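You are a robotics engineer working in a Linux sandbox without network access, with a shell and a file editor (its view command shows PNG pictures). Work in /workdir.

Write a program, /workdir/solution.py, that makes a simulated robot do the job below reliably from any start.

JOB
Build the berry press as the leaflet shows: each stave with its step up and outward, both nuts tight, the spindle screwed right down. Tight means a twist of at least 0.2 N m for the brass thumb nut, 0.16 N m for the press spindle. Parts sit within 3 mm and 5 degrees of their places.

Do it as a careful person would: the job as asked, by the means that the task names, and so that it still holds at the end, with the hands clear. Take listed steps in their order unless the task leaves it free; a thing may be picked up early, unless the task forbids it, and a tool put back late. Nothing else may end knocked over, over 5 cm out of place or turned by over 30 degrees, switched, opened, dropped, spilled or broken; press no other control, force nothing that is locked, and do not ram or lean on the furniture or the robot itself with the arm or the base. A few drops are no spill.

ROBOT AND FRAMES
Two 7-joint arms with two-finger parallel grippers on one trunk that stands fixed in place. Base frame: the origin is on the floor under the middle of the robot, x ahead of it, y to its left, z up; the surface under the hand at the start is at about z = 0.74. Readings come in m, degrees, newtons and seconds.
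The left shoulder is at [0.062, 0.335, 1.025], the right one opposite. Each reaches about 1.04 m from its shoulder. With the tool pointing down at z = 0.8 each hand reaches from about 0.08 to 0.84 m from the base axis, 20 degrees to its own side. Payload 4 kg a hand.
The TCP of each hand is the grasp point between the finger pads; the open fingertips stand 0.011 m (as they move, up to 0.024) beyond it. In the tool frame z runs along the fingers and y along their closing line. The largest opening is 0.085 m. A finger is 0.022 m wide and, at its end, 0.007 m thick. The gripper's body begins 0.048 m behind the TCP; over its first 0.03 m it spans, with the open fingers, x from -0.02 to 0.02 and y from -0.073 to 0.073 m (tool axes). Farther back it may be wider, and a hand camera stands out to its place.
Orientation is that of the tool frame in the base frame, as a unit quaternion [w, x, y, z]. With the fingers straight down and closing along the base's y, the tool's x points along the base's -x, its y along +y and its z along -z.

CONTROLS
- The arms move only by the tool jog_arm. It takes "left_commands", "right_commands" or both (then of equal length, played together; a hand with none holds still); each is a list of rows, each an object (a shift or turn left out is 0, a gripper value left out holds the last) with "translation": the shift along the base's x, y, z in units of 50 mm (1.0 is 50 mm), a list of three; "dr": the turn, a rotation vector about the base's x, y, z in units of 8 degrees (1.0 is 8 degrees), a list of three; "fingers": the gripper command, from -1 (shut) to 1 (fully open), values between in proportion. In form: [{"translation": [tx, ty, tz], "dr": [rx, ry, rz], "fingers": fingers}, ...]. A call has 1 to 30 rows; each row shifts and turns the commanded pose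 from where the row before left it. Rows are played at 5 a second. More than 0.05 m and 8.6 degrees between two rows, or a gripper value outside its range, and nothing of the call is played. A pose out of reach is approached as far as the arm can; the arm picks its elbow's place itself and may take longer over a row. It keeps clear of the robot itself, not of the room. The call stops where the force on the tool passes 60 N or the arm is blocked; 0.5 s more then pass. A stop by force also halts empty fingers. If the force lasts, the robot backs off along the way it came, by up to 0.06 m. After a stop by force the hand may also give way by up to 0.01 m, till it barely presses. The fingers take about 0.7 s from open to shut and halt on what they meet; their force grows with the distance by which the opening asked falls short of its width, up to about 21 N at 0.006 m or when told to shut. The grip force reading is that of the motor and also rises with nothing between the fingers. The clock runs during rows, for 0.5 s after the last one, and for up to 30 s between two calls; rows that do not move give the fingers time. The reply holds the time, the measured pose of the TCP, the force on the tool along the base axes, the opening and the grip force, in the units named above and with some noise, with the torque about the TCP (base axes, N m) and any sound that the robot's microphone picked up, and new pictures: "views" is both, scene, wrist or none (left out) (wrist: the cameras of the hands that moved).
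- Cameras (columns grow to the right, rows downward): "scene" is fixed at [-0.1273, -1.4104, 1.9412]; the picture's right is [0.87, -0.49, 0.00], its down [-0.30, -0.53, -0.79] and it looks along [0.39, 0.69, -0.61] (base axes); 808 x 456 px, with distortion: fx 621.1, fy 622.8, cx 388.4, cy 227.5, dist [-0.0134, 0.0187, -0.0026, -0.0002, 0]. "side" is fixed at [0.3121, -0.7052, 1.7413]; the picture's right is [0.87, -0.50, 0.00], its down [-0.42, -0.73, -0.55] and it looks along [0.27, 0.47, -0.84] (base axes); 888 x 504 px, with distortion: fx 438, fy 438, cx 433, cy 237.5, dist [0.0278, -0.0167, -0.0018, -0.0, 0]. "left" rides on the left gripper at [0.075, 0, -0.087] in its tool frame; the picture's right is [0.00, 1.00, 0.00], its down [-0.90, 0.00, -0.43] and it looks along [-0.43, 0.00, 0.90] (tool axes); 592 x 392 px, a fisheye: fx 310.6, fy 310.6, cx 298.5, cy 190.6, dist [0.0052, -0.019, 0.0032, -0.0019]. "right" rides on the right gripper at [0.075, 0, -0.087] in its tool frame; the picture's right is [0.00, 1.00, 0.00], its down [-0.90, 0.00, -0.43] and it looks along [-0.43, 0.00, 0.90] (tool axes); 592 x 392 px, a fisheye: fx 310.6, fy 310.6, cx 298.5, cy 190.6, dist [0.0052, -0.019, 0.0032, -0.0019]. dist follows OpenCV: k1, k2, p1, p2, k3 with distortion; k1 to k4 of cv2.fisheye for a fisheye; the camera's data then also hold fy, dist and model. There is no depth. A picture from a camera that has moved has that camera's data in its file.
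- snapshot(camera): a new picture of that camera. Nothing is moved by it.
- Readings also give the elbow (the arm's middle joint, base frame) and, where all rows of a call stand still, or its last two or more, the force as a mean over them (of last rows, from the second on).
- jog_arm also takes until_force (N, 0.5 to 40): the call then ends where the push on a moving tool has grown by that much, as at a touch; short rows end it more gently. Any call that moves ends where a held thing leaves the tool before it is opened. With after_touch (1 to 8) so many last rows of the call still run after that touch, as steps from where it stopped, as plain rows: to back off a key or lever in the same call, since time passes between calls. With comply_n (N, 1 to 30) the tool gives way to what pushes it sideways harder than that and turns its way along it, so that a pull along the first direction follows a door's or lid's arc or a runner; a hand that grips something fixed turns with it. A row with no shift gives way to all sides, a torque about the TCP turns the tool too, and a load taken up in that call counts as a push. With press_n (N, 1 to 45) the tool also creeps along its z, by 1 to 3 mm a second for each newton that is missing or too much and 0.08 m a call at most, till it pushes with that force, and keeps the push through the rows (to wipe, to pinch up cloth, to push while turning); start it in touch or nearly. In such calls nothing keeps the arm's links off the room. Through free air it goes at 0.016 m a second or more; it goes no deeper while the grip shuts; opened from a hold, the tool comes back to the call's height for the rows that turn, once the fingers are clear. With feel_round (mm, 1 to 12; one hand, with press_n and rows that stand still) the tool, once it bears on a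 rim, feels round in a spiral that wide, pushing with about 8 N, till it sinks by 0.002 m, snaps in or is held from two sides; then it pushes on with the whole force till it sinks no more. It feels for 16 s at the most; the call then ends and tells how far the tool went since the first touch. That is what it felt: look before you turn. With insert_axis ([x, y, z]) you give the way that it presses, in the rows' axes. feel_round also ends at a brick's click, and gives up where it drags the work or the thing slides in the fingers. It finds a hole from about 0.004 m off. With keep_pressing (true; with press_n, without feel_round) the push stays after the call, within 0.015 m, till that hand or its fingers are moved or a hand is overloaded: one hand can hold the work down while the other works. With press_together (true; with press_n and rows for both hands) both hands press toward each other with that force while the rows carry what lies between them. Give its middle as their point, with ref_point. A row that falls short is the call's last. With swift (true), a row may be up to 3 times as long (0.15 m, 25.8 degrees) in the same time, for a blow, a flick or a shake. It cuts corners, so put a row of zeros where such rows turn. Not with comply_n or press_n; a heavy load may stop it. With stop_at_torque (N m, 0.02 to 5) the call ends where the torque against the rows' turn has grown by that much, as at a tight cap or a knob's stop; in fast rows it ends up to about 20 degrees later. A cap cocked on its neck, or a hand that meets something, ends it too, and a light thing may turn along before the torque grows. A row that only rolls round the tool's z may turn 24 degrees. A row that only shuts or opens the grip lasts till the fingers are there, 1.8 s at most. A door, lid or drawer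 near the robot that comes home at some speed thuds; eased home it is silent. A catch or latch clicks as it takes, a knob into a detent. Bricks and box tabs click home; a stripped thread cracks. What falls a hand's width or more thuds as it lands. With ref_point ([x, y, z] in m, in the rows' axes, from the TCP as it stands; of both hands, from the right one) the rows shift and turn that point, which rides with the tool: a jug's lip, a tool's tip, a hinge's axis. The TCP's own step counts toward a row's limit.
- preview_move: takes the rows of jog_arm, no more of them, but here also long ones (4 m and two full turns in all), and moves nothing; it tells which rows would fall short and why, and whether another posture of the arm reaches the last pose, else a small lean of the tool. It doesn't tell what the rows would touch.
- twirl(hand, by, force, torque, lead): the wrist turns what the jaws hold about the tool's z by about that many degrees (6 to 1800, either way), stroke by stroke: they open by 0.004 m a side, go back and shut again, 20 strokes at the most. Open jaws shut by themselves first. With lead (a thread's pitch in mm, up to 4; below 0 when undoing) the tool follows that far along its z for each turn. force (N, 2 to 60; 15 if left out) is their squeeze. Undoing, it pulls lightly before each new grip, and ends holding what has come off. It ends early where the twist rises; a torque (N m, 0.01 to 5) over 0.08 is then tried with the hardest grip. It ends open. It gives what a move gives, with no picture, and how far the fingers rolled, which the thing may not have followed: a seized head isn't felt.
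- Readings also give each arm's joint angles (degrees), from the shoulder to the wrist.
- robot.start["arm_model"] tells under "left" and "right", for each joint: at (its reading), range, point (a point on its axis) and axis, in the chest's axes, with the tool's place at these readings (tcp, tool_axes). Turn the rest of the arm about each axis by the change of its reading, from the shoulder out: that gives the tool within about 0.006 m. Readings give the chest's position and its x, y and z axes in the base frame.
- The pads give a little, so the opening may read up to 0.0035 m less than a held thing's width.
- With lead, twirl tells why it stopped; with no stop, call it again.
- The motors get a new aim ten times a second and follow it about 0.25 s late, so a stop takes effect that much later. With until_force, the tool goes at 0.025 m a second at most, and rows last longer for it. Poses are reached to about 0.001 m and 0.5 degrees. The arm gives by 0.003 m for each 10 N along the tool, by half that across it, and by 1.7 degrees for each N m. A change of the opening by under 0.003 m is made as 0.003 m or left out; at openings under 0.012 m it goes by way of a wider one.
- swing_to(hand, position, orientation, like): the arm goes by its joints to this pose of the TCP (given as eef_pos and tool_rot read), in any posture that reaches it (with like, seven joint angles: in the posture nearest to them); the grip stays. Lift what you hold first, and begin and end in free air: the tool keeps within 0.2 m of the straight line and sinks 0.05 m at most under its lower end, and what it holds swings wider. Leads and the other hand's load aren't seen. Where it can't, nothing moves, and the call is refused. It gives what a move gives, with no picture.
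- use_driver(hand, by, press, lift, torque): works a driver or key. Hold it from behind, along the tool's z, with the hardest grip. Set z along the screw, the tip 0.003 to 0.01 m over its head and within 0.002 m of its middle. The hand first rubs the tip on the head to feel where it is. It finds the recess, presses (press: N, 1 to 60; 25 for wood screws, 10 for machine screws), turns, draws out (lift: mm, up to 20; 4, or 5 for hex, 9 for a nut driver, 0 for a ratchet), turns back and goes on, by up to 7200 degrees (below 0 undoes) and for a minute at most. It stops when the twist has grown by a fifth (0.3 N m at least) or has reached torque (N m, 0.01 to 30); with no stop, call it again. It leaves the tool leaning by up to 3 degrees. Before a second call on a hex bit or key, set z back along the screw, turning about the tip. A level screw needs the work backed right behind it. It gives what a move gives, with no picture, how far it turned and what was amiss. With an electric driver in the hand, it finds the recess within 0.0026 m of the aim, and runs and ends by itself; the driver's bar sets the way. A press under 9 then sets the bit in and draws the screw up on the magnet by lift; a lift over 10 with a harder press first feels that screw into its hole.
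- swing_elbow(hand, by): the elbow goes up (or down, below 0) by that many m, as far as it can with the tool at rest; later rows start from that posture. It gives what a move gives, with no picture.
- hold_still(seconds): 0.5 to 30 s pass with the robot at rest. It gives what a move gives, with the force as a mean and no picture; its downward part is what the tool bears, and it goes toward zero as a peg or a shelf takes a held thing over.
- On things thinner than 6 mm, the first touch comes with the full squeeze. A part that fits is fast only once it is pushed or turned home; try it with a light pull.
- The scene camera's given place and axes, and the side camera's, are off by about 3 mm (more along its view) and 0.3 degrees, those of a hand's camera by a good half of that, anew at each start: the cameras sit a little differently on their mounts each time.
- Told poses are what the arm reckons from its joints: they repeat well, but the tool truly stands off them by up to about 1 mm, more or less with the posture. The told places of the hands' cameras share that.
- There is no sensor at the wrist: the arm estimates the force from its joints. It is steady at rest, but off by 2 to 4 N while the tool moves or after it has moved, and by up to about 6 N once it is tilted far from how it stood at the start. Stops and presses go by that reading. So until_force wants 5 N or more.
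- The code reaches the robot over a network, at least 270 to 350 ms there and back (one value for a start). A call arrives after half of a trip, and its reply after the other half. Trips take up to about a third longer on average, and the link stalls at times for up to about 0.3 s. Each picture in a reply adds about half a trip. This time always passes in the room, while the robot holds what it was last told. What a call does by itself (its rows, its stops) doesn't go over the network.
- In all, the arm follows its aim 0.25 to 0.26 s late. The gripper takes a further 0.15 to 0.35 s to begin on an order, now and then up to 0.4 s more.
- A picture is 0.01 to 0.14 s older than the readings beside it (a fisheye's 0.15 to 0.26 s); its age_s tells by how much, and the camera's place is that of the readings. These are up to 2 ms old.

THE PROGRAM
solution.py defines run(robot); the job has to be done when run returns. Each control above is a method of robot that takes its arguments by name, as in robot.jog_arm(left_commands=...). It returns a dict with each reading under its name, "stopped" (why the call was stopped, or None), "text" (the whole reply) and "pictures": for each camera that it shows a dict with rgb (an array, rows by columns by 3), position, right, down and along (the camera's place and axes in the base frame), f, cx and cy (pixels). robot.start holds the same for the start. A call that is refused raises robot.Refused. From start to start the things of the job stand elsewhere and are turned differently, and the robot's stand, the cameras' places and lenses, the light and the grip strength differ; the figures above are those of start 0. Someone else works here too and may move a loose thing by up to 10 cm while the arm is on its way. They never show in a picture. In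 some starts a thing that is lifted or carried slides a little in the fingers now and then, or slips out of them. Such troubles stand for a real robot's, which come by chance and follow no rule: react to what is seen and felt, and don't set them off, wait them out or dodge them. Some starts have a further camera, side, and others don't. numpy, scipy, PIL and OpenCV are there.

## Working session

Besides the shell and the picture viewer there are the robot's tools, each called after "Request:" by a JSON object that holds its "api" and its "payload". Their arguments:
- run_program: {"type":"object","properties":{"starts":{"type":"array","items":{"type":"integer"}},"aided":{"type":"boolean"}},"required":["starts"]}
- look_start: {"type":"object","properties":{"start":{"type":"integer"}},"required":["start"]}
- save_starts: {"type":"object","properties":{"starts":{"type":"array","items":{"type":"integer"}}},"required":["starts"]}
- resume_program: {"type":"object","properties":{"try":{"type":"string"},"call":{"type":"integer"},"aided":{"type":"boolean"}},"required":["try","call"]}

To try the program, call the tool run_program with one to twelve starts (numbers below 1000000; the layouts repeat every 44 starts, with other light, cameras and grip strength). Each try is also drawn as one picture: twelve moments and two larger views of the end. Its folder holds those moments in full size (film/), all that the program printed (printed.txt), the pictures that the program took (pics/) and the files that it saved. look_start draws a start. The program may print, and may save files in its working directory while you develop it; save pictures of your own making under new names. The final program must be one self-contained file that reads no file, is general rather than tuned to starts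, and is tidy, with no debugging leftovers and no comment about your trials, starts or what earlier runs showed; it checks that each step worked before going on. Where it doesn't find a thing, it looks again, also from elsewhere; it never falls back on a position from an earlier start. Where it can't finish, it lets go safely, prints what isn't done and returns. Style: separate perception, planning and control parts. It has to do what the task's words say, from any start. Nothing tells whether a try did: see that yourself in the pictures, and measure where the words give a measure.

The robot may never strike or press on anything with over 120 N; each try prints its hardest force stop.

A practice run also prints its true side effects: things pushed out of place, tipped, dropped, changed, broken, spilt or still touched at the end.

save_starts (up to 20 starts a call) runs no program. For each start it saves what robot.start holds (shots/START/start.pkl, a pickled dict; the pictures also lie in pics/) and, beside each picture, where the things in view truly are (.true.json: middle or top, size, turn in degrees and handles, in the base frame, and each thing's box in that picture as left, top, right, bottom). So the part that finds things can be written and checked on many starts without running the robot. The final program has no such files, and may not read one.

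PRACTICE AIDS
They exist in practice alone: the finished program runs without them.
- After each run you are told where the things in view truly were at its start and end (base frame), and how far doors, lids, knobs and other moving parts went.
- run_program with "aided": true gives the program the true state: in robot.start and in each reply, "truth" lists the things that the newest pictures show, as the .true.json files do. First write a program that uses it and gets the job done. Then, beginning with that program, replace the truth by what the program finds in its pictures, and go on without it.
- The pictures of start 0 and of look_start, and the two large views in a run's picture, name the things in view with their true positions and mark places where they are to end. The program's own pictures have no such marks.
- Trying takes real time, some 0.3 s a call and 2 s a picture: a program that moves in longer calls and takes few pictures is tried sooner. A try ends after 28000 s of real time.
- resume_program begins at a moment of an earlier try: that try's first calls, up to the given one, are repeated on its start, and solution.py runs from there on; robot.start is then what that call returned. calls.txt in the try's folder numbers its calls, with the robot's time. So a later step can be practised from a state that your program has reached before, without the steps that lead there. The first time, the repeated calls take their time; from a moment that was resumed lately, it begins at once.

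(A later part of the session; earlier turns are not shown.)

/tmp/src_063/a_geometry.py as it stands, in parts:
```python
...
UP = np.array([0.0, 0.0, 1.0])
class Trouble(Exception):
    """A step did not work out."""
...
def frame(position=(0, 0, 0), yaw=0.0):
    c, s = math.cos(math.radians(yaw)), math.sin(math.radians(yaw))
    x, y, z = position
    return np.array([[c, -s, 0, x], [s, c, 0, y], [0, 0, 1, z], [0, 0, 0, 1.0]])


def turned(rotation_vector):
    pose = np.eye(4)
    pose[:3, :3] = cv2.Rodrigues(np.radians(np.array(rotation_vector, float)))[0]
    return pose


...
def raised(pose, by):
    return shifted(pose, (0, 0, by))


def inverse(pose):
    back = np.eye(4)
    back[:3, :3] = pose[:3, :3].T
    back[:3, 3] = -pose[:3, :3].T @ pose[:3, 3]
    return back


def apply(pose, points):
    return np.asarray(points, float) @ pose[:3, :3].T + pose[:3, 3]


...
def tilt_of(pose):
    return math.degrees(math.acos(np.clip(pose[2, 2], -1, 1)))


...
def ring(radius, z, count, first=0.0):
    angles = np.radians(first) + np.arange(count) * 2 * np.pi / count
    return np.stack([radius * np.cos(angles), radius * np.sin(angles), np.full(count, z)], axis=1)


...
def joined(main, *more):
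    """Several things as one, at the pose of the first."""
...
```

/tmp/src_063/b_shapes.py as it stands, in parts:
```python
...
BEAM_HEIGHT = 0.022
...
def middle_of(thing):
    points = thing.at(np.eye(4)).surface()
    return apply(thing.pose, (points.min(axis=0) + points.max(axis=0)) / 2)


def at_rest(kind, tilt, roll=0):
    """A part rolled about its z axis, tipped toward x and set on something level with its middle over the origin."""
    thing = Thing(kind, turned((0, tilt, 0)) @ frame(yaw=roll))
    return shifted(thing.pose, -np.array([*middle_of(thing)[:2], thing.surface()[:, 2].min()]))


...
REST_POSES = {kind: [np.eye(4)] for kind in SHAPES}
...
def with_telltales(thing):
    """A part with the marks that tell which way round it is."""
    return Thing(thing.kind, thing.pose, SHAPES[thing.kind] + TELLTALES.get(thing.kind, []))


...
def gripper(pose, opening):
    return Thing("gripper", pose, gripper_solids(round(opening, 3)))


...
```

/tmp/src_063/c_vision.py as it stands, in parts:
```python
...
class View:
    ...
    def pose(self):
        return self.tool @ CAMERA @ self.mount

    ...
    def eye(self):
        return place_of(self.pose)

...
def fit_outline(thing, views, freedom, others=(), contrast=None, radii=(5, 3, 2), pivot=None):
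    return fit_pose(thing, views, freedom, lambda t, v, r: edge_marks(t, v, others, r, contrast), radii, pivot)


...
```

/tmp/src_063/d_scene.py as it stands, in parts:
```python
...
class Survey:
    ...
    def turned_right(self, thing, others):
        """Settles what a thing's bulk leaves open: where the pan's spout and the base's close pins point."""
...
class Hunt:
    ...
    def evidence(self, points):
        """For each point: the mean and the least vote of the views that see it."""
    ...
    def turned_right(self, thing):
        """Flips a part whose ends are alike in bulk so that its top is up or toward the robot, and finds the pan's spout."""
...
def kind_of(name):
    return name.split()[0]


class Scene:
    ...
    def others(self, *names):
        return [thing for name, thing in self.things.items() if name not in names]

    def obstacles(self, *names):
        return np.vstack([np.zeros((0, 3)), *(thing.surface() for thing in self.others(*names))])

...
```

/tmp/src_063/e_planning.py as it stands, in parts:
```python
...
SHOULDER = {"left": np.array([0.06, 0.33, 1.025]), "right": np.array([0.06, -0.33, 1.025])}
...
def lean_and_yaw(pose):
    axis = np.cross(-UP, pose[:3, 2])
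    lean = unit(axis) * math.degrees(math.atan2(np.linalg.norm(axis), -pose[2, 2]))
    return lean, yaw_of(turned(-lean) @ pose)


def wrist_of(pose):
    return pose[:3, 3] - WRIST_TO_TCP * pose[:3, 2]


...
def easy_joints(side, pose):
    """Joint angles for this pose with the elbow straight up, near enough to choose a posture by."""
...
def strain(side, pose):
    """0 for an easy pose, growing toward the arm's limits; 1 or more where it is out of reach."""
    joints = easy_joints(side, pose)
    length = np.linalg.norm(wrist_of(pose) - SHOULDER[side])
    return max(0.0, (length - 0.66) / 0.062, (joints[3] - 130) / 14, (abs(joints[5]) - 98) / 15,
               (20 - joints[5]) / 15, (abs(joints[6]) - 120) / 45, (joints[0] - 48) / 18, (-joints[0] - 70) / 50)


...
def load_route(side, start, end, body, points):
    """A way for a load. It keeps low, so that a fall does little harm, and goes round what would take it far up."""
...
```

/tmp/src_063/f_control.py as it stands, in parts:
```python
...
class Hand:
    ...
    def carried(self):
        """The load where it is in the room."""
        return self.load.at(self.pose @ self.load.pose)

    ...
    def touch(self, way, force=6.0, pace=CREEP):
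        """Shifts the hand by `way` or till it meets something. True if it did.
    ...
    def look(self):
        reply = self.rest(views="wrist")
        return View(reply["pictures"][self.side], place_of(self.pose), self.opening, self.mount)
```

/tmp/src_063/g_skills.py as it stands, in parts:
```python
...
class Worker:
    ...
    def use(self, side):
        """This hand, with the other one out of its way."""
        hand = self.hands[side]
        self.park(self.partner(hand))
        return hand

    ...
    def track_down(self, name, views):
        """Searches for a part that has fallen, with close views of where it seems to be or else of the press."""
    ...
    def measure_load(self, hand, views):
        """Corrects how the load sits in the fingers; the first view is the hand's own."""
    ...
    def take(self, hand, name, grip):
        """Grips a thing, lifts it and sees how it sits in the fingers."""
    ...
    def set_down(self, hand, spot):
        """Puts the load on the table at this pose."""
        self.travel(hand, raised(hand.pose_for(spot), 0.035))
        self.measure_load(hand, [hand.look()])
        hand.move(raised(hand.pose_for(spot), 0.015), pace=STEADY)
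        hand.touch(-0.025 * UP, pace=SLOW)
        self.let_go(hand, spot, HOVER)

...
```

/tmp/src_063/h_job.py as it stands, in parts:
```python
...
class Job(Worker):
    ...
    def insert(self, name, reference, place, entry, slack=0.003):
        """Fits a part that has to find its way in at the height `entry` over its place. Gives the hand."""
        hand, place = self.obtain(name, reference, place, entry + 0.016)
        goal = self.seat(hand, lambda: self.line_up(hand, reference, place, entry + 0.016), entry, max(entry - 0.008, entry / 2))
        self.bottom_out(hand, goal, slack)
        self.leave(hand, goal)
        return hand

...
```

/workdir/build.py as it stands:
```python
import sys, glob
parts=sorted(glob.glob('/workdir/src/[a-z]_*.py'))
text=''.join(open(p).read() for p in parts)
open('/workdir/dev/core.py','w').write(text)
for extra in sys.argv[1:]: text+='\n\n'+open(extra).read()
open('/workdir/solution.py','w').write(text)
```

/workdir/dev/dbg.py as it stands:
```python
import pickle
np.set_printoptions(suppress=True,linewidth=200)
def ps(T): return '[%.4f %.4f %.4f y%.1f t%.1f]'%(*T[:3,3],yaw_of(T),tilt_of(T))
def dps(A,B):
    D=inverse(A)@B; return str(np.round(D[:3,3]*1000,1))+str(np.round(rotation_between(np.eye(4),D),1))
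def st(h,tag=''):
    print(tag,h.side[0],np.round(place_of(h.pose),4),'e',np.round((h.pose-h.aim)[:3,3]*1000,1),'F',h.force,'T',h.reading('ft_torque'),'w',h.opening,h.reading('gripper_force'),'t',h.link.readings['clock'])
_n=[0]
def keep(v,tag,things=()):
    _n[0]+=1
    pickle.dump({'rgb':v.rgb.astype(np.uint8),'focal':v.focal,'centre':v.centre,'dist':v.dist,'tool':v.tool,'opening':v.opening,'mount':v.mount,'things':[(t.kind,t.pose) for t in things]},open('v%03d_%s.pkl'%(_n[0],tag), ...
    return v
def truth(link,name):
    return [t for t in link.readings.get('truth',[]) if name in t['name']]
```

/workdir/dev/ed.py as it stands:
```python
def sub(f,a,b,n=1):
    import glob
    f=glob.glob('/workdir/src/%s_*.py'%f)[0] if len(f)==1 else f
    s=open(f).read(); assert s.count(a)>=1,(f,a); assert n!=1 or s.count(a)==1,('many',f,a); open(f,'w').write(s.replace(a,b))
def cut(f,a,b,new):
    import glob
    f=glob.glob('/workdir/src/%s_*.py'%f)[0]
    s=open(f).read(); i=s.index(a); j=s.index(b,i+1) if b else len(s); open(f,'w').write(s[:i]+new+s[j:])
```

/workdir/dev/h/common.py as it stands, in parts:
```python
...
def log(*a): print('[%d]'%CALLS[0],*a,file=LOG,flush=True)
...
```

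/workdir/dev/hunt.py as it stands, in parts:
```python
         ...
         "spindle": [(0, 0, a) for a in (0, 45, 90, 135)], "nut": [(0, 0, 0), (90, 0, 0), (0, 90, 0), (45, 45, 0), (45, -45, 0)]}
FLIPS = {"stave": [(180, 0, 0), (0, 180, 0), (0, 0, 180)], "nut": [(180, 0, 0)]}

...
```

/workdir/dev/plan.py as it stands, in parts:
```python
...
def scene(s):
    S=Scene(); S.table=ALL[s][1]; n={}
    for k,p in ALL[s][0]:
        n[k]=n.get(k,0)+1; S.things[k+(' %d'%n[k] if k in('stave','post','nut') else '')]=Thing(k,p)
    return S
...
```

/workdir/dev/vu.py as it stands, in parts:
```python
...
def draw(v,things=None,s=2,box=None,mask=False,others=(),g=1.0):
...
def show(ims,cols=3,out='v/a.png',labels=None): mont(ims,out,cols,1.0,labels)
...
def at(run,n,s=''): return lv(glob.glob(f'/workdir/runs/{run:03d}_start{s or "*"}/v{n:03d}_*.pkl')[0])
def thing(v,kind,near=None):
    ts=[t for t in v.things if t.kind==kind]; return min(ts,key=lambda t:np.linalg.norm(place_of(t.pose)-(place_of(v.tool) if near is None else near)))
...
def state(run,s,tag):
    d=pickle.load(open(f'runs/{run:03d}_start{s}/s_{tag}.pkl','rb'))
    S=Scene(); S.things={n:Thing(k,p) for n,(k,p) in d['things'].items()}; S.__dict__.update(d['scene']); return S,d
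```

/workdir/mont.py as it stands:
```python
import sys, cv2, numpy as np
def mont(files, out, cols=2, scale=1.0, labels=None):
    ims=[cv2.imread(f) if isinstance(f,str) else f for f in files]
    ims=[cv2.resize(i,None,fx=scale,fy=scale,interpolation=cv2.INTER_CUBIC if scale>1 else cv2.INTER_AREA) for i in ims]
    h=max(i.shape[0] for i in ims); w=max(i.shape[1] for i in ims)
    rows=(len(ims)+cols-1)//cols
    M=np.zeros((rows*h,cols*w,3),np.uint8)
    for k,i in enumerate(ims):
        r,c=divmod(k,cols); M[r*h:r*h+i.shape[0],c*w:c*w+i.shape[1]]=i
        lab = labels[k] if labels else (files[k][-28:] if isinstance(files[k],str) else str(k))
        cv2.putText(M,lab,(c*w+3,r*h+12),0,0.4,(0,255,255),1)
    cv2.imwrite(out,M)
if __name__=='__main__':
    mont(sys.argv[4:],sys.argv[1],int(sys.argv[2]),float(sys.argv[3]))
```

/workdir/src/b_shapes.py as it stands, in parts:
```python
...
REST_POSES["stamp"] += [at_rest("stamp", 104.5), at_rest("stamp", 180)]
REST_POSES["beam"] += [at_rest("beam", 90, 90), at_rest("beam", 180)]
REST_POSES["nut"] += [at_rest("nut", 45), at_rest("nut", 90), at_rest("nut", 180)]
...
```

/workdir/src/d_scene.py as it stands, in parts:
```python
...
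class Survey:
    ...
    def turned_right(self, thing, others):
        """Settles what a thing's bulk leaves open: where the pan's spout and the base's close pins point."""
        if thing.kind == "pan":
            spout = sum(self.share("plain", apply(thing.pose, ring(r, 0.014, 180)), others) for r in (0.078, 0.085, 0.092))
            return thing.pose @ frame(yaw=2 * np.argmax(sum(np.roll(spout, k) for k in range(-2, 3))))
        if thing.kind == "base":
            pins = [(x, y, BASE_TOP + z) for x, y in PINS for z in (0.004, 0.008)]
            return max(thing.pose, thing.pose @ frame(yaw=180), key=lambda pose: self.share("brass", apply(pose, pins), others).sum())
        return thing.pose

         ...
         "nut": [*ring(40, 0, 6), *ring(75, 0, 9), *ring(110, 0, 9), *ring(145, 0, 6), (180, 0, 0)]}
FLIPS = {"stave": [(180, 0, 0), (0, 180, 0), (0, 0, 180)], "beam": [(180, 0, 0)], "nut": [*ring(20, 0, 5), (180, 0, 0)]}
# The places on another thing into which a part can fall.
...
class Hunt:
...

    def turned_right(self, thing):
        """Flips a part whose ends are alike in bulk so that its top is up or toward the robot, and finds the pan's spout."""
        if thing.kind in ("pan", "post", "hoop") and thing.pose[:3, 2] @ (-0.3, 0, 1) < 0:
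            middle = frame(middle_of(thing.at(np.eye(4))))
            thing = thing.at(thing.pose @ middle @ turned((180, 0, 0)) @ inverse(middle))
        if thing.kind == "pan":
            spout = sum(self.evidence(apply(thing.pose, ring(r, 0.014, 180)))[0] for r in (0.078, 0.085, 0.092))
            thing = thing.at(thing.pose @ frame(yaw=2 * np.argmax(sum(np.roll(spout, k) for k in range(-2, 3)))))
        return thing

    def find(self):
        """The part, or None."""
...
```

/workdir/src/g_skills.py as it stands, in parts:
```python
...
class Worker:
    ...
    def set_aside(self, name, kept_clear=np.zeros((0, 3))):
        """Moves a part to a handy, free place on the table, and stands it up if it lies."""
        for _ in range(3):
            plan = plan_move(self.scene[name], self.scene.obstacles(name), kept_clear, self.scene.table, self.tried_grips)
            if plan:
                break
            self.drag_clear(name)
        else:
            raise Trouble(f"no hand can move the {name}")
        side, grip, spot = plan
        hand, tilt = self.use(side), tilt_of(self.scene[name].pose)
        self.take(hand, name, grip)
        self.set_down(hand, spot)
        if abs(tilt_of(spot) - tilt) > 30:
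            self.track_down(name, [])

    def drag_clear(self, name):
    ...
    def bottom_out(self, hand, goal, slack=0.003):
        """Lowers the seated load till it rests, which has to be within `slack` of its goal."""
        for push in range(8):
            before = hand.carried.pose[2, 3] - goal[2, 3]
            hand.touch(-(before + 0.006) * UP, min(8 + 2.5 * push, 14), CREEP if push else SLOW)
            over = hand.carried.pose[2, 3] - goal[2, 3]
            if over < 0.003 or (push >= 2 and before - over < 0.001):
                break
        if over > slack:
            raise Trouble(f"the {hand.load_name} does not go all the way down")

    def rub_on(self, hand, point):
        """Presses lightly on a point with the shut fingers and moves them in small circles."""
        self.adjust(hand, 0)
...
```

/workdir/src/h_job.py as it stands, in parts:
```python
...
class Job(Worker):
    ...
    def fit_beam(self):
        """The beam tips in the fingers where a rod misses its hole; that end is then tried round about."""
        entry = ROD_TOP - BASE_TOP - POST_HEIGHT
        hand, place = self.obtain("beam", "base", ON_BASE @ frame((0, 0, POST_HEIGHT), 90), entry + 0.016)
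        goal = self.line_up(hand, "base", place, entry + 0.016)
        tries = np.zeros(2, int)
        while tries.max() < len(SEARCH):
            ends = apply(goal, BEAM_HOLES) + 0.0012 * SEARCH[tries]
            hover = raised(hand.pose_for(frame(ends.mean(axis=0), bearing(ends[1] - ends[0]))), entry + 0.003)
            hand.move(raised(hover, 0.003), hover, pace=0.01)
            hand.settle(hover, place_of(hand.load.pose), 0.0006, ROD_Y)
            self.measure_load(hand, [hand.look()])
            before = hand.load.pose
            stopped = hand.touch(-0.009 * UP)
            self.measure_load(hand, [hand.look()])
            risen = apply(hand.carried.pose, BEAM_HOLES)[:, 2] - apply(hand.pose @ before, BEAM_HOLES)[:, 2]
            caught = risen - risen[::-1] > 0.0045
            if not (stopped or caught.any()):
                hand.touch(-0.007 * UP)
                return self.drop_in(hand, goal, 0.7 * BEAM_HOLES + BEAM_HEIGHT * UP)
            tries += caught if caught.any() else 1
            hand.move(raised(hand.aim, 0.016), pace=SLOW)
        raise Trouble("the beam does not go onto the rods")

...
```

View /workdir/v/a.png

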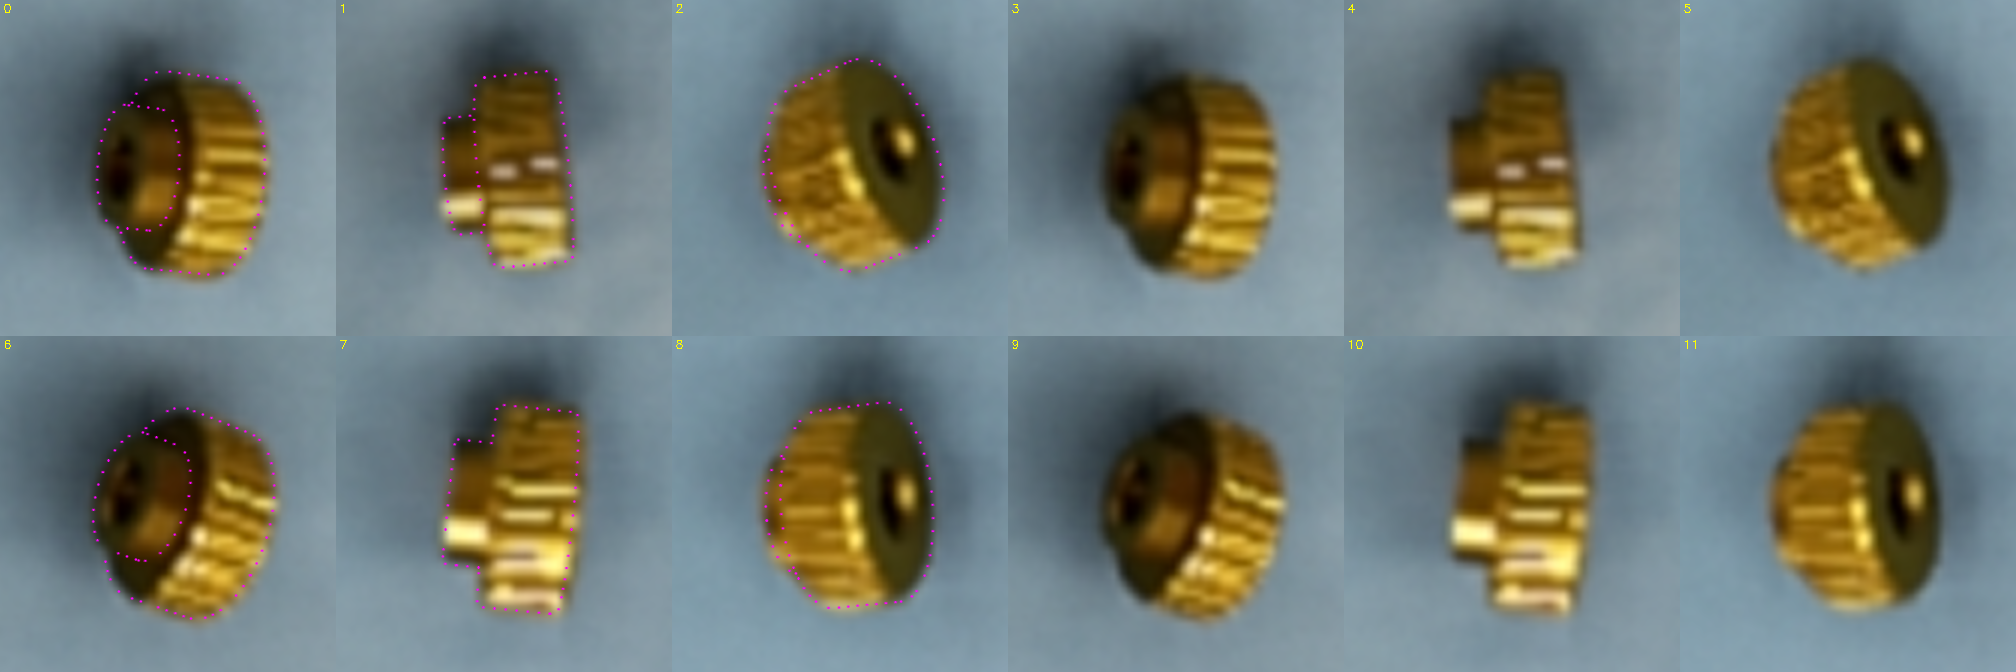

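```bash
cd /workdir/dev; cat > /tmp/e1.py <<'E'
from vu import *
ims=[]
for s,ns,tag in ((29,(783,786,789),'r6'),(22,(708,711,714),'r3')):
    vs=[at(63,n,s) for n in ns]
    tag=[l.split()[2] for l in open(f'runs/063_start{s}/log.txt') if l.startswith(f'[{ns[-1]}] saved r')][0]
    S,d=state(63,s,tag); t=S['beam']; others=S.others('beam')
    mid=frame(middle_of(t.at(np.eye(4))))
    for p in (t.pose,t.pose@mid@turned((180,0,0))@inverse(mid)):
        f=fit_outline(with_telltales(t.at(p)),vs,(0.005,0.005,0.006,6,6,12),others,None,(6,4,3,2),p@mid); print(s,ps(f.pose),f.support,f.count, f.count*(f.support-.4))
    for v in vs: ims.append(draw(v,[with_telltales(t.at(f.pose))],1.1,others=others))
show(ims,3)
E
PYTHONPATH=$PYTHONPATH:. python3 /tmp/e1.py; cat ../src/c_vision.py | sed -n 1,260p
```

```text
29 [0.4927 -0.0577 0.9529 y61.8 t179.1] 0.9735391400220507 907 520.1999999999999
29 [0.4923 -0.0579 0.9310 y61.8 t0.3] 0.9508928571428571 1120 616.9999999999999
22 [0.4862 -0.2319 0.7719 y-86.9 t165.1] 0.6991051454138703 894 267.4
22 [0.4807 -0.2295 0.7516 y-86.9 t15.7] 0.6137992831541219 1116 238.60000000000002


# =====================================================================================
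# Perception
# =====================================================================================

CAMERA = frame((0.075, 0, -0.087)) @ turned((0, -25.5, 0)) @ frame(yaw=90)
WARM = np.array([0.7, 0.2, -0.7])
GREEN = np.array([-0.55, 0.6, -0.55])
BRIGHT = np.array([0.58, 0.58, 0.58])
# A thread makes an outline ragged, so that only this share of it can be found.
SMOOTH_SHARE = {"spindle": 0.7}


class View:
    """One picture of a hand's fisheye camera, with the hand's pose at that moment."""

    def __init__(self, picture, tcp, opening, mount=np.eye(4)):
        self.rgb = np.asarray(picture["rgb"], np.float32)
        self.focal = np.array([picture["f"], picture.get("fy", picture["f"])])
        self.centre = np.array([picture["cx"], picture["cy"]])
        self.dist = np.asarray(picture["dist"], float)
        u, _, vt = np.linalg.svd(np.array([picture["right"], picture["down"], picture["along"]]).T)
        self.tool = frame(tcp)
        self.tool[:3, :3] = u @ vt @ CAMERA[:3, :3].T
        self.opening, self.mount = opening, mount
        self._free = None

    @property
    def pose(self):
        return self.tool @ CAMERA @ self.mount

    @property
    def eye(self):
        return place_of(self.pose)

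    def _stretch(self, angle):
        square = angle * angle
        k = self.dist
        return 1 + square * (k[0] + square * (k[1] + square * (k[2] + square * k[3])))

    def project(self, points, pose=None):
        q = apply(inverse(self.pose if pose is None else pose), points)
        r = np.maximum(np.hypot(q[..., 0], q[..., 1]), 1e-12)
        angle = np.minimum(np.arctan2(r, q[..., 2]), 1.4)
        return q[..., :2] * (angle * self._stretch(angle) / r)[..., None] * self.focal + self.centre

    def rays(self, pixels):
        flat = (np.asarray(pixels, float) - self.centre) / self.focal
        r = np.maximum(np.linalg.norm(flat, axis=-1), 1e-12)
        angle = r
        for _ in range(6):
            angle = r / self._stretch(np.minimum(angle, 1.4))
        local = np.concatenate([flat * (np.sin(angle) / r)[..., None], np.cos(angle)[..., None]], axis=-1)
        return local @ self.pose[:3, :3].T

    def on_level(self, pixels, z):
        rays = self.rays(pixels)
        return self.eye + rays * ((z - self.eye[2]) / np.minimum(rays[..., 2], -1e-3))[..., None]

    @property
    def free(self):
        """1 where the picture shows the room, 0 on the own fingers and beyond the lens."""
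        if self._free is None:
            height, width = self.rgb.shape[:2]
            covered = np.ones((height, width), np.uint8)
            cv2.circle(covered, tuple(int(c) for c in self.centre), int(1.04 * self.focal[0]), 0, -1)
            solids = gripper(self.tool, self.opening).solids
            for group in (solids[:1], solids[1:4], solids[4:5], solids[5:8]):
                self.blot(covered, np.vstack([apply(self.tool @ s.pose, s.surface(0.02)) for s in group]))
            covered[int(self.centre[1] + 0.53 * self.focal[1]):] = 1
            self._free = 1 - cv2.dilate(covered, np.ones((5, 5), np.uint8)).astype(np.float32)
        return self._free

    def silhouette(self, thing):
        covered = np.zeros(self.rgb.shape[:2], np.uint8)
        for solid in thing.solids:
            self.blot(covered, apply(thing.pose @ solid.pose, solid.surface(0.01)))
        return cv2.dilate(covered, np.ones((3, 3), np.uint8))

    def blot(self, mask, points):
        """Marks the convex hull of these points in a mask of the picture's size."""
        cv2.fillConvexPoly(mask, cv2.convexHull(np.round(self.project(points)).astype(np.int32)), 1)

    @staticmethod
    def sample(image, pixels):
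        """The image at these pixels; zero beyond its borders."""
        pixels = np.asarray(pixels, np.float32)
        count = pixels[..., 0].size
        grid = np.zeros((max(1, -(-count // 1024)) * 1024, 2), np.float32)
        grid[:count] = pixels.reshape(-1, 2)
        values = cv2.remap(image, grid.reshape(-1, 1024, 2), None, cv2.INTER_LINEAR)
        return values.reshape(-1, *image.shape[2:])[:count].reshape(pixels.shape[:-1] + image.shape[2:])

    def shows(self, points, things=()):
        """Which of the points are in the picture and hidden by none of the things."""
        seen = self.sample(self.free, self.project(points)) > 0.99
        sight = points - self.eye
        short = 1 - 0.001 / np.linalg.norm(sight, axis=1)
        for thing in things:
            seen &= thing.entries(self.eye, sight).min(axis=0) > short
        return seen


def nudge(step):
    """A small change of pose from three shifts and a rotation vector."""
    return frame(step[:3]) @ turned(step[3:])


def visible_outline(thing, view, others):
    """Points on the thing's silhouette, about one for every two pixels of it, with their image normals pointing inward."""
    spacing = max(0.0012, 0.007 * np.linalg.norm(place_of(thing.pose) - view.eye))
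    points, normals = [np.zeros((0, 3))], [np.zeros((0, 2))]
    for solid in thing.solids:
        place = thing.pose @ solid.pose
        rows = solid.outline(apply(inverse(place), view.eye), spacing) if solid.paint else []
        if not len(rows):
            continue
        point = apply(place, rows[:, 0])
        tangent, inward = rows[:, 1] @ place[:3, :3].T, rows[:, 2] @ place[:3, :3].T
        keep = view.shows(point - 0.0002 * inward, [thing, *others])
        behind = thing.entries(view.eye, point - 0.0006 * inward - view.eye)
        for other, entry in zip(thing.solids, behind):
            if other is not solid and other.paint == solid.paint:
                keep &= ~np.isfinite(entry)
        pixel = view.project(point)
        along = view.project(point + 0.1 * spacing * tangent) - pixel
        normal = unit(np.stack([-along[:, 1], along[:, 0]], axis=1))
        normal *= np.where(np.sum(normal * (view.project(point + 1e-4 * inward) - pixel), axis=1) < 0, -1, 1)[:, None]
        counts = np.diff(np.cumsum(keep * np.minimum(2, 5 * np.linalg.norm(along, axis=1))).round(), prepend=0).astype(int)
        points.append(point.repeat(counts, axis=0))
        normals.append(normal.repeat(counts, axis=0))
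    return np.vstack(points), np.vstack(normals)


def find_edges(view, pixels, normals, radius, contrast):
    """The strongest colour step along each normal: its offset in pixels and its strength."""
    offsets = np.arange(-radius - 1.5, radius + 1.75, 0.5)
    line = pixels[:, None] + offsets[None, :, None] * normals[:, None]
    along = np.stack([normals[:, 1], -normals[:, 0]], axis=1)[:, None]
    profile = sum(view.sample(view.rgb, line + t * along) for t in (-1, 0, 1)) / 3
    change = profile[:, 4:] + profile[:, 3:-1] - profile[:, 1:-3] - profile[:, :-4]
    strength = np.linalg.norm(change, axis=2) / 2
    if contrast is not None:
        strength *= np.clip(3 * (change @ contrast) / (2 * strength + 1e-6), 0, 1)
    free = view.sample(view.free, line) > 0.99
    strength *= free[:, 4:] & free[:, :-4]
    offsets = offsets[2:-2]
    inner = strength[:, 1:-1]
    peaks = inner * ((inner >= strength[:, :-2]) & (inner > strength[:, 2:]))
    best = np.argmax(np.sqrt(peaks) * np.exp(-0.3 * (offsets[1:-1] / radius) ** 2), axis=1)
    rows = np.arange(len(pixels))
    a, b, c = strength[rows, best], strength[rows, best + 1], strength[rows, best + 2]
    fine = np.clip(0.5 * (a - c) / np.minimum(a - 2 * b + c, -1e-6), -0.5, 0.5)
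    return offsets[best + 1] + 0.5 * fine, peaks[rows, best]


def spot_map(view, size, place):
    """How much each pixel looks like the middle of a dark spot of this size near the place."""
    sigma = max(0.9, 0.3 * view.focal[0] * size / np.linalg.norm(place - view.eye))
    grey = np.log(view.rgb.mean(axis=2) + 8)
    return cv2.GaussianBlur(grey, (0, 0), 2.2 * sigma) - cv2.GaussianBlur(grey, (0, 0), sigma)


def find_spots(view, points, size, radius):
    """The pixel of a dark spot of this size near each point, and how distinct it is."""
    depth = spot_map(view, size, points.mean(axis=0))
    span = np.arange(-radius - 1, radius + 2)
    window = np.round(view.project(points))[:, None, None] + np.stack(np.meshgrid(span, span), axis=-1)
    values = view.sample(depth, window)
    rows = np.arange(len(points))
    i, j = np.unravel_index(values[:, 1:-1, 1:-1].reshape(len(points), -1).argmax(axis=1), (len(span) - 2,) * 2)
    i, j = i + 1, j + 1
    top = values[rows, i, j]
    fine, is_peak = [], np.ones(len(points), bool)
    for a, c in ((values[rows, i, j - 1], values[rows, i, j + 1]), (values[rows, i - 1, j], values[rows, i + 1, j])):
        fine.append(np.clip(0.5 * (a - c) / np.minimum(a - 2 * top + c, -1e-6), -0.5, 0.5))
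        is_peak &= (top >= a) & (top >= c)
    return window[rows, i, j] + np.stack(fine, axis=1), top * is_peak


class Fit:
    """A fitted pose; support is the share of the expected marks that were found in their places."""

    def __init__(self, pose, support, count):
        self.pose, self.support, self.count = pose, support, count

    def good(self, support=0.5, count=12):
        return self.support >= support and self.count >= count


def edge_marks(thing, view, others, radius, contrast):
    points, normals = visible_outline(thing, view, others)
    if not len(points):
        return points, normals, normals, np.zeros(0)
    pixels = view.project(points)
    offset, strength = find_edges(view, pixels, normals, radius, contrast)
    return points, pixels + offset[:, None] * normals, normals, np.clip((strength - 6) / 18, 0, 1)


def spot_marks(thing, view, others, radius, spots, size):
    points = apply(thing.pose, spots)
    points = points[view.shows(points + 0.0005 * thing.pose[:3, 2], [thing, *others])]
    if not len(points):
        return points, np.zeros((0, 2)), np.zeros((0, 2)), np.zeros(0)
    pixels, depth = find_spots(view, points, size, int(math.ceil(radius)))
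    normals = np.repeat(np.eye(2), len(points), axis=0)
    return np.tile(points, (2, 1)), np.tile(pixels, (2, 1)), normals, np.tile(np.clip((depth - 0.015) / 0.03, 0, 1), 2)


def fit_pose(thing, views, freedom, marks, radii=(5, 3, 2), pivot=None):
    """Moves the thing till its marks lie where the pictures show them.

    `marks(thing, view, radius)` gives points, the pixels found for them, the directions in
    which these count, and weights. `freedom` is how far the thing may be expected to shift
    and turn, along and about the axes of `pivot`.
    """
    pivot = thing.pose if pivot is None else pivot
    freedom, back = np.array(freedom, float), inverse(pivot)
    free, state = np.flatnonzero(freedom), np.zeros(6)
    support, count = 0.0, 0

    def motion(values):
        return pivot @ nudge(values * freedom) @ back

    for radius in radii:
        now = motion(state)
        found = [marks(thing.at(now @ thing.pose), view, radius) for view in views]
        weights = np.concatenate([f[3] for f in found])
        count = len(weights)
        if count < 4:
            break

        def misses(values):
            move = motion(values) @ inverse(now)
            return np.concatenate([np.sum((view.project(apply(move, points)) - pixels) * normals, axis=1)
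                                   for view, (points, pixels, normals, _) in zip(views, found)])

        for scale in (0.6 * radius, 0.4 * radius, 0.25 * radius, 0.25 * radius):
            miss = misses(state)
            slopes = np.stack([(misses(state + 1e-3 * np.eye(6)[k]) - miss) / 1e-3 for k in free], axis=1)
            weighted = slopes * (weights / (1 + (miss / scale) ** 2) ** 2)[:, None]
            state[free] -= np.linalg.solve(weighted.T @ slopes + np.eye(len(free)), weighted.T @ miss + state[free])
        support = float(np.mean((np.abs(misses(state)) < 1.0) & (weights > 0.2)))
    return Fit(motion(state) @ thing.pose, support / SMOOTH_SHARE.get(thing.kind, 1), count)


def fit_outline(thing, views, freedom, others=(), contrast=None, radii=(5, 3, 2), pivot=None):
    return fit_pose(thing, views, freedom, lambda t, v, r: edge_marks(t, v, others, r, contrast), radii, pivot)


def fit_holes(pan, views, freedom, others=(), radii=(3, 2), pivot=None):
    return fit_pose(pan, views, freedom, lambda t, v, r: spot_marks(t, v, others, r, PAN_HOLES, 0.003), radii, pivot)


def search_holes(pan, view):
    """The pan, shifted by up to 15 mm and turned by up to 24 degrees so that its holes fall on dark spots."""
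    depth = np.clip(spot_map(view, 0.003, place_of(pan.pose)), -0.05, 0.08) * view.free
    span = np.arange(-0.015, 0.0151, 0.00075)
    shifts = np.stack(np.meshgrid(span, span, [0]), axis=-1).reshape(-1, 1, 3)
```

View /workdir/v/a.png

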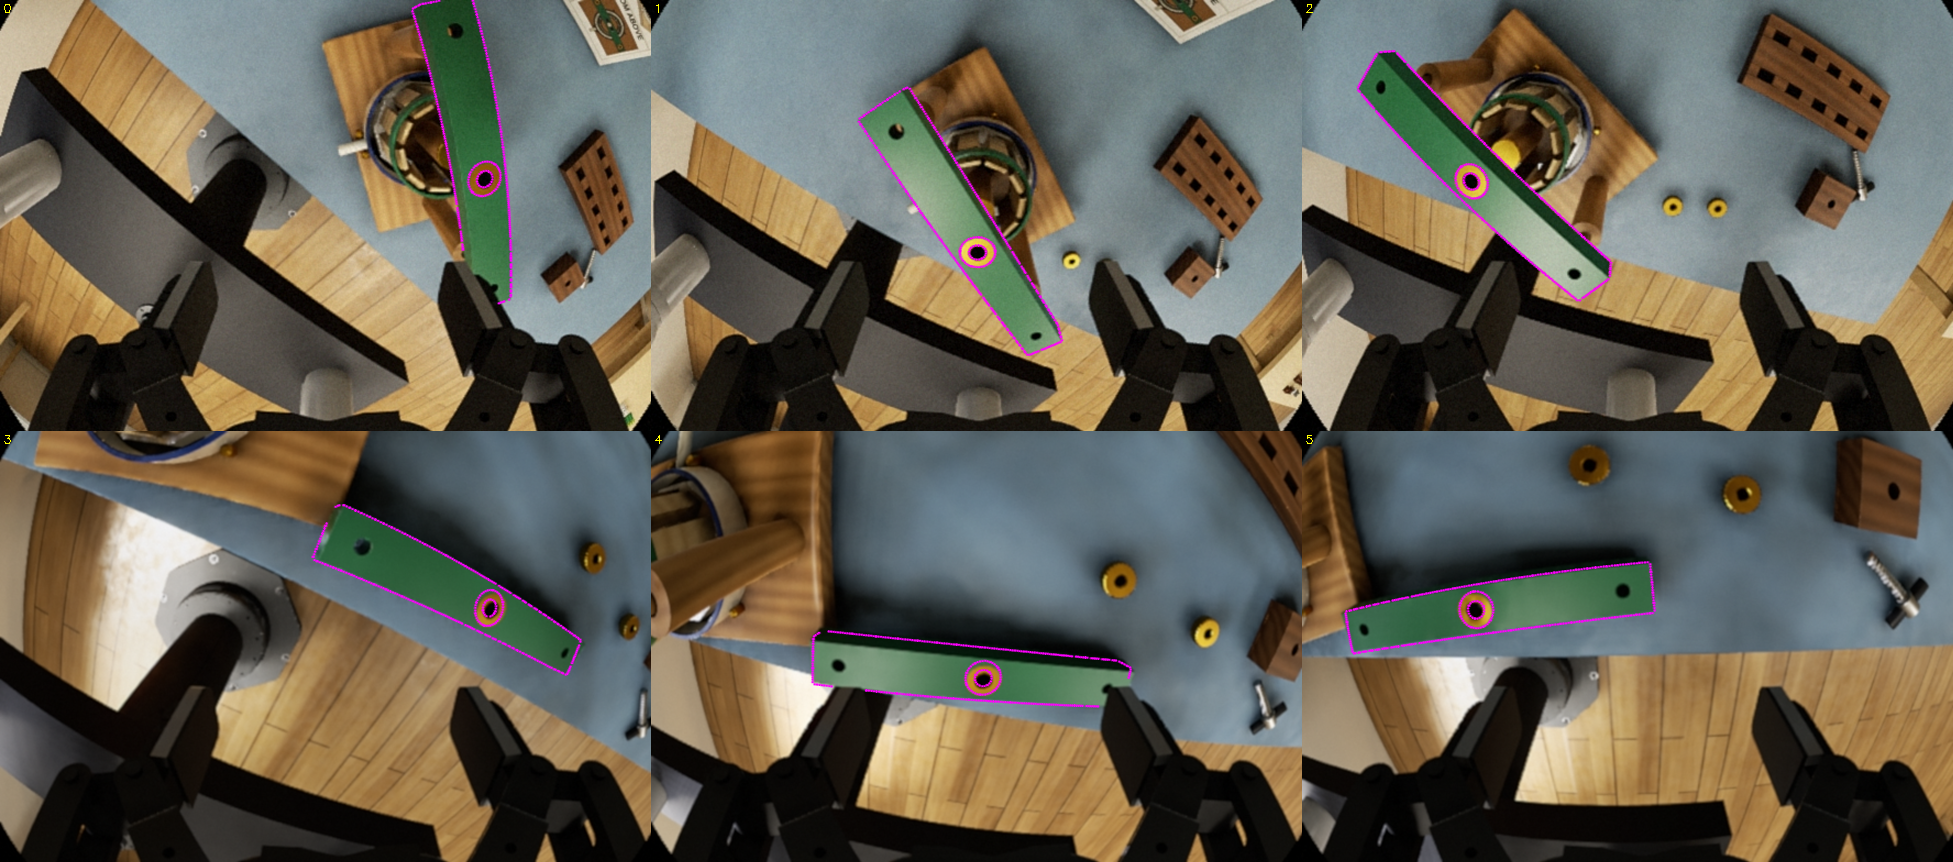

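```bash
cd /workdir/dev; cat > /tmp/e1.py <<'E'
from vu import *
v=at(63,503,27); post=thing(v,'post'); print(ps(v.tool),ps(post.pose))
load=inverse(v.tool)@post.pose
end=frame((0.4809,-0.0981,0.9606),-87.8)@inverse(load)
S,d=state(63,27,'16')
for dz in (-0.005,0,0.015):
    p=raised(end,dz); print(ps(p),np.round(lean_and_yaw(p)[0]),np.round(easy_joints('left',p)),strain('left',p),np.linalg.norm(wrist_of(p)-SHOULDER['left']))
body=joined(gripper(np.eye(4),0.03),post.at(load))
for c in load_route('left',v.tool,raised(end,0.015),body,S.obstacles('post 2')): print(ps(c),np.round(easy_joints('left',c)),round(strain('left',c),2))
r=pickle.load(open('shots/27/start.pkl','rb')); print([j['range'] for j in r['arm_model']['left']['joints']] if 'joints' in r['arm_model']['left'] else r['arm_model']['left'])
E
PYTHONPATH=$PYTHONPATH:. python3 /tmp/e1.py; sed -n 502,508p ../runs/063_start27/calls.txt; ls ../runs/063_start27/pics | wc -l
```

```text
[0.5322 0.3768 0.8816 y33.0 t160.2] [0.5358 0.3786 0.7692 y2.9 t0.3]
[0.4786 -0.0944 1.0680 y-57.8 t160.0] [-17. -11.   0.] [43. 26.  0. 73. -6. 62. 17.] 0.0 0.5955833286097642
[0.4786 -0.0944 1.0730 y-57.8 t160.0] [-17. -11.   0.] [43. 26.  0. 72. -6. 63. 17.] 0.0 0.5984002562510211
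[0.4786 -0.0944 1.0880 y-57.8 t160.0] [-17. -11.   0.] [43. 25.  0. 70. -6. 66. 16.] 0.0 0.6070197383705839
[0.5322 0.3768 0.9075 y33.0 t160.2] [  1.  22.   0. 112.  21.  31. -51.] 0.0
[0.5281 0.3406 0.9079 y25.9 t161.7] [  5.  21.   0. 112.  18.  33. -45.] 0.0
[0.5239 0.3043 0.9083 y18.8 t163.0] [  9.  21.   0. 111.  16.  34. -40.] 0.0
[0.5198 0.2681 0.9085 y11.8 t164.1] [ 13.  21.   0. 111.  13.  35. -35.] 0.0
[0.5157 0.2318 0.9086 y4.9 t165.0] [ 16.  22.   0. 110.  11.  35. -29.] 0.0
[0.5116 0.1956 0.9086 y-2.0 t165.6] [ 20.  22.   0. 108.   8.  36. -24.] 0.0
[0.5116 0.1956 1.0686 y-2.0 t165.6] [ 20.  12.   0.  90.   5.  64. -20.] 0.0
[0.4786 -0.0944 1.0880 y-57.8 t160.0] [43. 25.  0. 70. -6. 66. 16.] 0.0
[0.4786 -0.0944 1.0880 y-57.8 t160.0] [43. 25.  0. 70. -6. 66. 16.] 0.0
{'at': [20.02, 23.04, -20.07, 73.02, 7.75, 85.22, 140.8], 'range': [[-175.0, 175.0], [-126.0, 126.0], [-175.0, 175.0], [2.0, 145.0], [-175.0, 175.0], [-117.0, 117.0], [-175.0, 175.0]], 'point': [[0.06, 0.33, -0.1284], [0.0618, 0.335, 0.0], [0.1414, 0.3128, 0.1936], [0.2148, 0.2797, 0.388], [0.3718, 0.1434, 0.3716], [0.4534, 0.0765, 0.3628], [0.4533, 0.0763, 0.1954]], 'axis': [[0.0, 0.0, -1.0], [0.3423, 0.9396, 0.0], [0.3678, -0.134, 0.9202], [0.6182, 0.7745, -0.1343], [0.7718, -0.6304, -0.0829], [0.6326, 0.7745, 0.0], [0.0003, -0.0003, -1.0]], 'slides': [False, False, False, False, False, False, False], 'tcp': [0.4534, 0.0762, 0.0533], 'tool_axes': [[-1.0, 0.0007, -0.0003], [0.0007, 1.0, -0.0003], [0.0003, -0.0003, -1.0]]}
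502 1060.3 s jog_arm
503 1061.6 s jog_arm
504 1068.9 s jog_arm
505 1069.9 s jog_arm
506 1071.7 s jog_arm
507 1073.4 s jog_arm
508 1078.5 s jog_arm
328
```

```bash
cd /workdir; cat > /tmp/ed1.py <<'E'
import sys; sys.path.insert(0,'/workdir/dev')
from ed import *
sub('d','''FLIPS = {"stave": [(180, 0, 0), (0, 180, 0), (0, 0, 180)], "beam": [(180, 0, 0)], "nut"''','''FLIPS = {"stave": [(180, 0, 0), (0, 180, 0), (0, 0, 180)], "nut"''')
cut('d','    def turned_right(self, thing):\n        """Flips a part','        if thing.kind == "pan":\n            spout = sum(self.evidence','''    def turned_right(self, thing):
        """Settles what a part's bulk leaves open. The beam's top is where the bush breaks its colour,
        the top of a part with like ends is up or toward the robot, and the pan's spout is looked for."""
        middle = frame(middle_of(thing.at(np.eye(4))))
        ways = [thing.pose, thing.pose @ middle @ turned((180, 0, 0)) @ inverse(middle)]
        if thing.kind == "beam":
            bush = ring(0.009, BEAM_HEIGHT, 12)
            thing = thing.at(min(ways, key=lambda pose: self.evidence(apply(pose, bush))[0].mean() + 0.25 * pose[2, 2]))
        if thing.kind in ("pan", "post", "hoop"):
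            thing = thing.at(max(ways, key=lambda pose: pose[:3, 2] @ (-0.3, 0, 1)))
''')
sub('b','''REST_POSES["beam"] += [at_rest("beam", 90, 90), at_rest("beam", 180)]''','''REST_POSES["beam"] += [at_rest("beam", 90, 90), at_rest("beam", 90), at_rest("beam", 90, 180), at_rest("beam", 180)]''')
sub('g','''        hand, tilt = self.use(side), tilt_of(self.scene[name].pose)
        self.take(hand, name, grip)
        self.set_down(hand, spot)
        if abs(tilt_of(spot) - tilt) > 30:
            self.track_down(name, [])
''','''        hand, usual = self.use(side), tilt_of(REST_POSES[kind_of(name)][0])
        upset = any(abs(tilt_of(pose) - usual) > 5 for pose in (self.scene[name].pose, spot))
        self.take(hand, name, grip)
        self.set_down(hand, spot)
        if upset:
            self.track_down(name, [])
''')
sub('g','''        if over > slack:
            raise Trouble(f"the {hand.load_name} does not go all the way down")
''','''        if over > slack:
            self.measure_load(hand, [hand.look()])
        if hand.carried.pose[2, 3] - goal[2, 3] > slack:
            raise Trouble(f"the {hand.load_name} does not go all the way down")
''')
sub('h','''            stopped = hand.touch(-0.009 * UP)
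            self.measure_load(hand, [hand.look()])
''','''            hand.touch(-0.009 * UP)
            stopped = hand.carried.pose[2, 3] - goal[2, 3] > entry - 0.004
            self.measure_load(hand, [hand.look()])
''')
E
python3 /tmp/ed1.py; python3 build.py; cat dev/h/x.py; grep -h "touch \[-0. -0. -9.\]" runs/06[13]_*/log.txt | awk '{print $6,$7,$8,$11}' | sort | head -70 | column -c 200; grep -h "hunt beam\|DROP beam" runs/05[89]*/log.txt runs/06[01]*/log.txt | cut -c1-100; grep -l "beam" runs/058*/log.txt
```

```text
_hr=handy_rests; FORCE=[None]
def handy_rests(kind):
    r=_hr(kind); return r if FORCE[0] is None else r[FORCE[0]:FORCE[0]+1]
def flips(job):
    name='nut 1'
    def state(): log('STATE',name,ps(job.scene[name].pose) if name in job.scene.things else None)
    def until(test,force):
        for k in range(5):
            if test(tilt_of(job.scene[name].pose)): return True
            FORCE[0]=force
            try: job.set_aside(name)
            except Trouble:
                job.clear_hands(); job.track_down(name,[]) if name in job.scene.things else job.survey()
            state()
        return False
    for rep in range(2):
        name='nut %d'%(rep+1); job.tried_grips=[]
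        until(lambda t:t>70,1); until(lambda t:t>170,2); log('FLIPPED'); job.tried_grips=[]
        log('RESULT',until(lambda t:t<10,None))
_js=Job.steps
def _xs(self): return _js(self)[:1]+[('flips',lambda:flips(self))]
Job.steps=_xs
TRIES=2
[263] DROP beam share 0.40 [0.5247 0.2605 0.9598 y146.2 t0.4] None
[298] DROP beam share 0.38 [0.5193 0.3187 0.9596 y147.9 t0.1] None
[340] DROP beam share 0.44 [0.5137 -0.2926 0.9602 y40.4 t0.3] None
[313] DROP beam share 0.78 [0.4402 -0.0026 0.9597 y-154.9 t0.2] None
[107] hunt beam 10 [0.4330 0.5287 0.7400 y-179.9 t0.0] mid [0.433 0.529 0.751] 29s
[117] hunt beam 13 [0.4325 0.5289 0.7400 y-179.9 t0.0] mid [0.433 0.529 0.751] 56s
[487] DROP beam [0.4533 0.2019 0.8761 y138.8 t0.1] None
[516] hunt beam 10 [0.4381 0.1901 0.7400 y-41.0 t0.0] mid [0.438 0.19  0.751] 63s
[527] hunt beam 13 [0.4382 0.1899 0.7400 y-41.0 t0.0] mid [0.438 0.19  0.751] 73s
[828] DROP beam [0.4753 0.2199 0.7969 y143.0 t0.8] None
[856] hunt beam 10 [0.4758 0.2286 0.7400 y-34.1 t0.0] mid [0.476 0.229 0.751] 17s
[866] hunt beam 13 [0.4748 0.2281 0.7400 y-34.2 t0.0] mid [0.475 0.228 0.751] 25s
[63] DROP beam [0.4589 -0.2894 0.8763 y28.2 t0.3] None
[92] hunt beam 10 [0.4662 -0.2808 0.7708 y35.3 t93.6] mid [ 0.46  -0.272  0.77 ] 21s
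[101] hunt beam 13 [0.4665 -0.2807 0.7700 y35.2 t93.5] mid [ 0.46  -0.272  0.769] 43s
[62] DROP beam [0.4779 -0.0457 0.7700 y59.0 t0.1] None
[90] hunt beam 10 [0.4778 -0.0445 0.7379 y-121.1 t5.1] mid [ 0.479 -0.045  0.749] 22s
[99] hunt beam 13 [0.4770 -0.0463 0.7383 y-121.2 t0.2] mid [ 0.477 -0.046  0.749] 32s
[64] DROP beam [0.4108 -0.2939 0.8760 y23.5 t0.3] None
[93] hunt beam 10 [0.4107 -0.2711 0.7400 y33.3 t0.0] mid [ 0.411 -0.271  0.751] 12s
[102] hunt beam 13 [0.4241 -0.2621 0.7620 y33.3 t180.0] mid [ 0.424 -0.262  0.751] 28s
[486] hunt beam 3 [0.4793 -0.2698 0.7695 y-144.5 t93.7] mid [ 0.473 -0.261  0.769] 7s
[495] hunt beam 6 [0.4794 -0.2693 0.7694 y-144.6 t93.1] mid [ 0.473 -0.26   0.769] 10s
[594] hunt beam 10 [0.4674 0.3386 0.7400 y179.6 t0.0] mid [0.467 0.339 0.751] 5s
[604] hunt beam 13 [0.4672 0.3384 0.7400 y179.6 t0.0] mid [0.467 0.338 0.751] 17s
runs/058_start10/log.txt
runs/058_start12/log.txt
runs/058_start20/log.txt
runs/058_start4/log.txtbash: column: command not found
```

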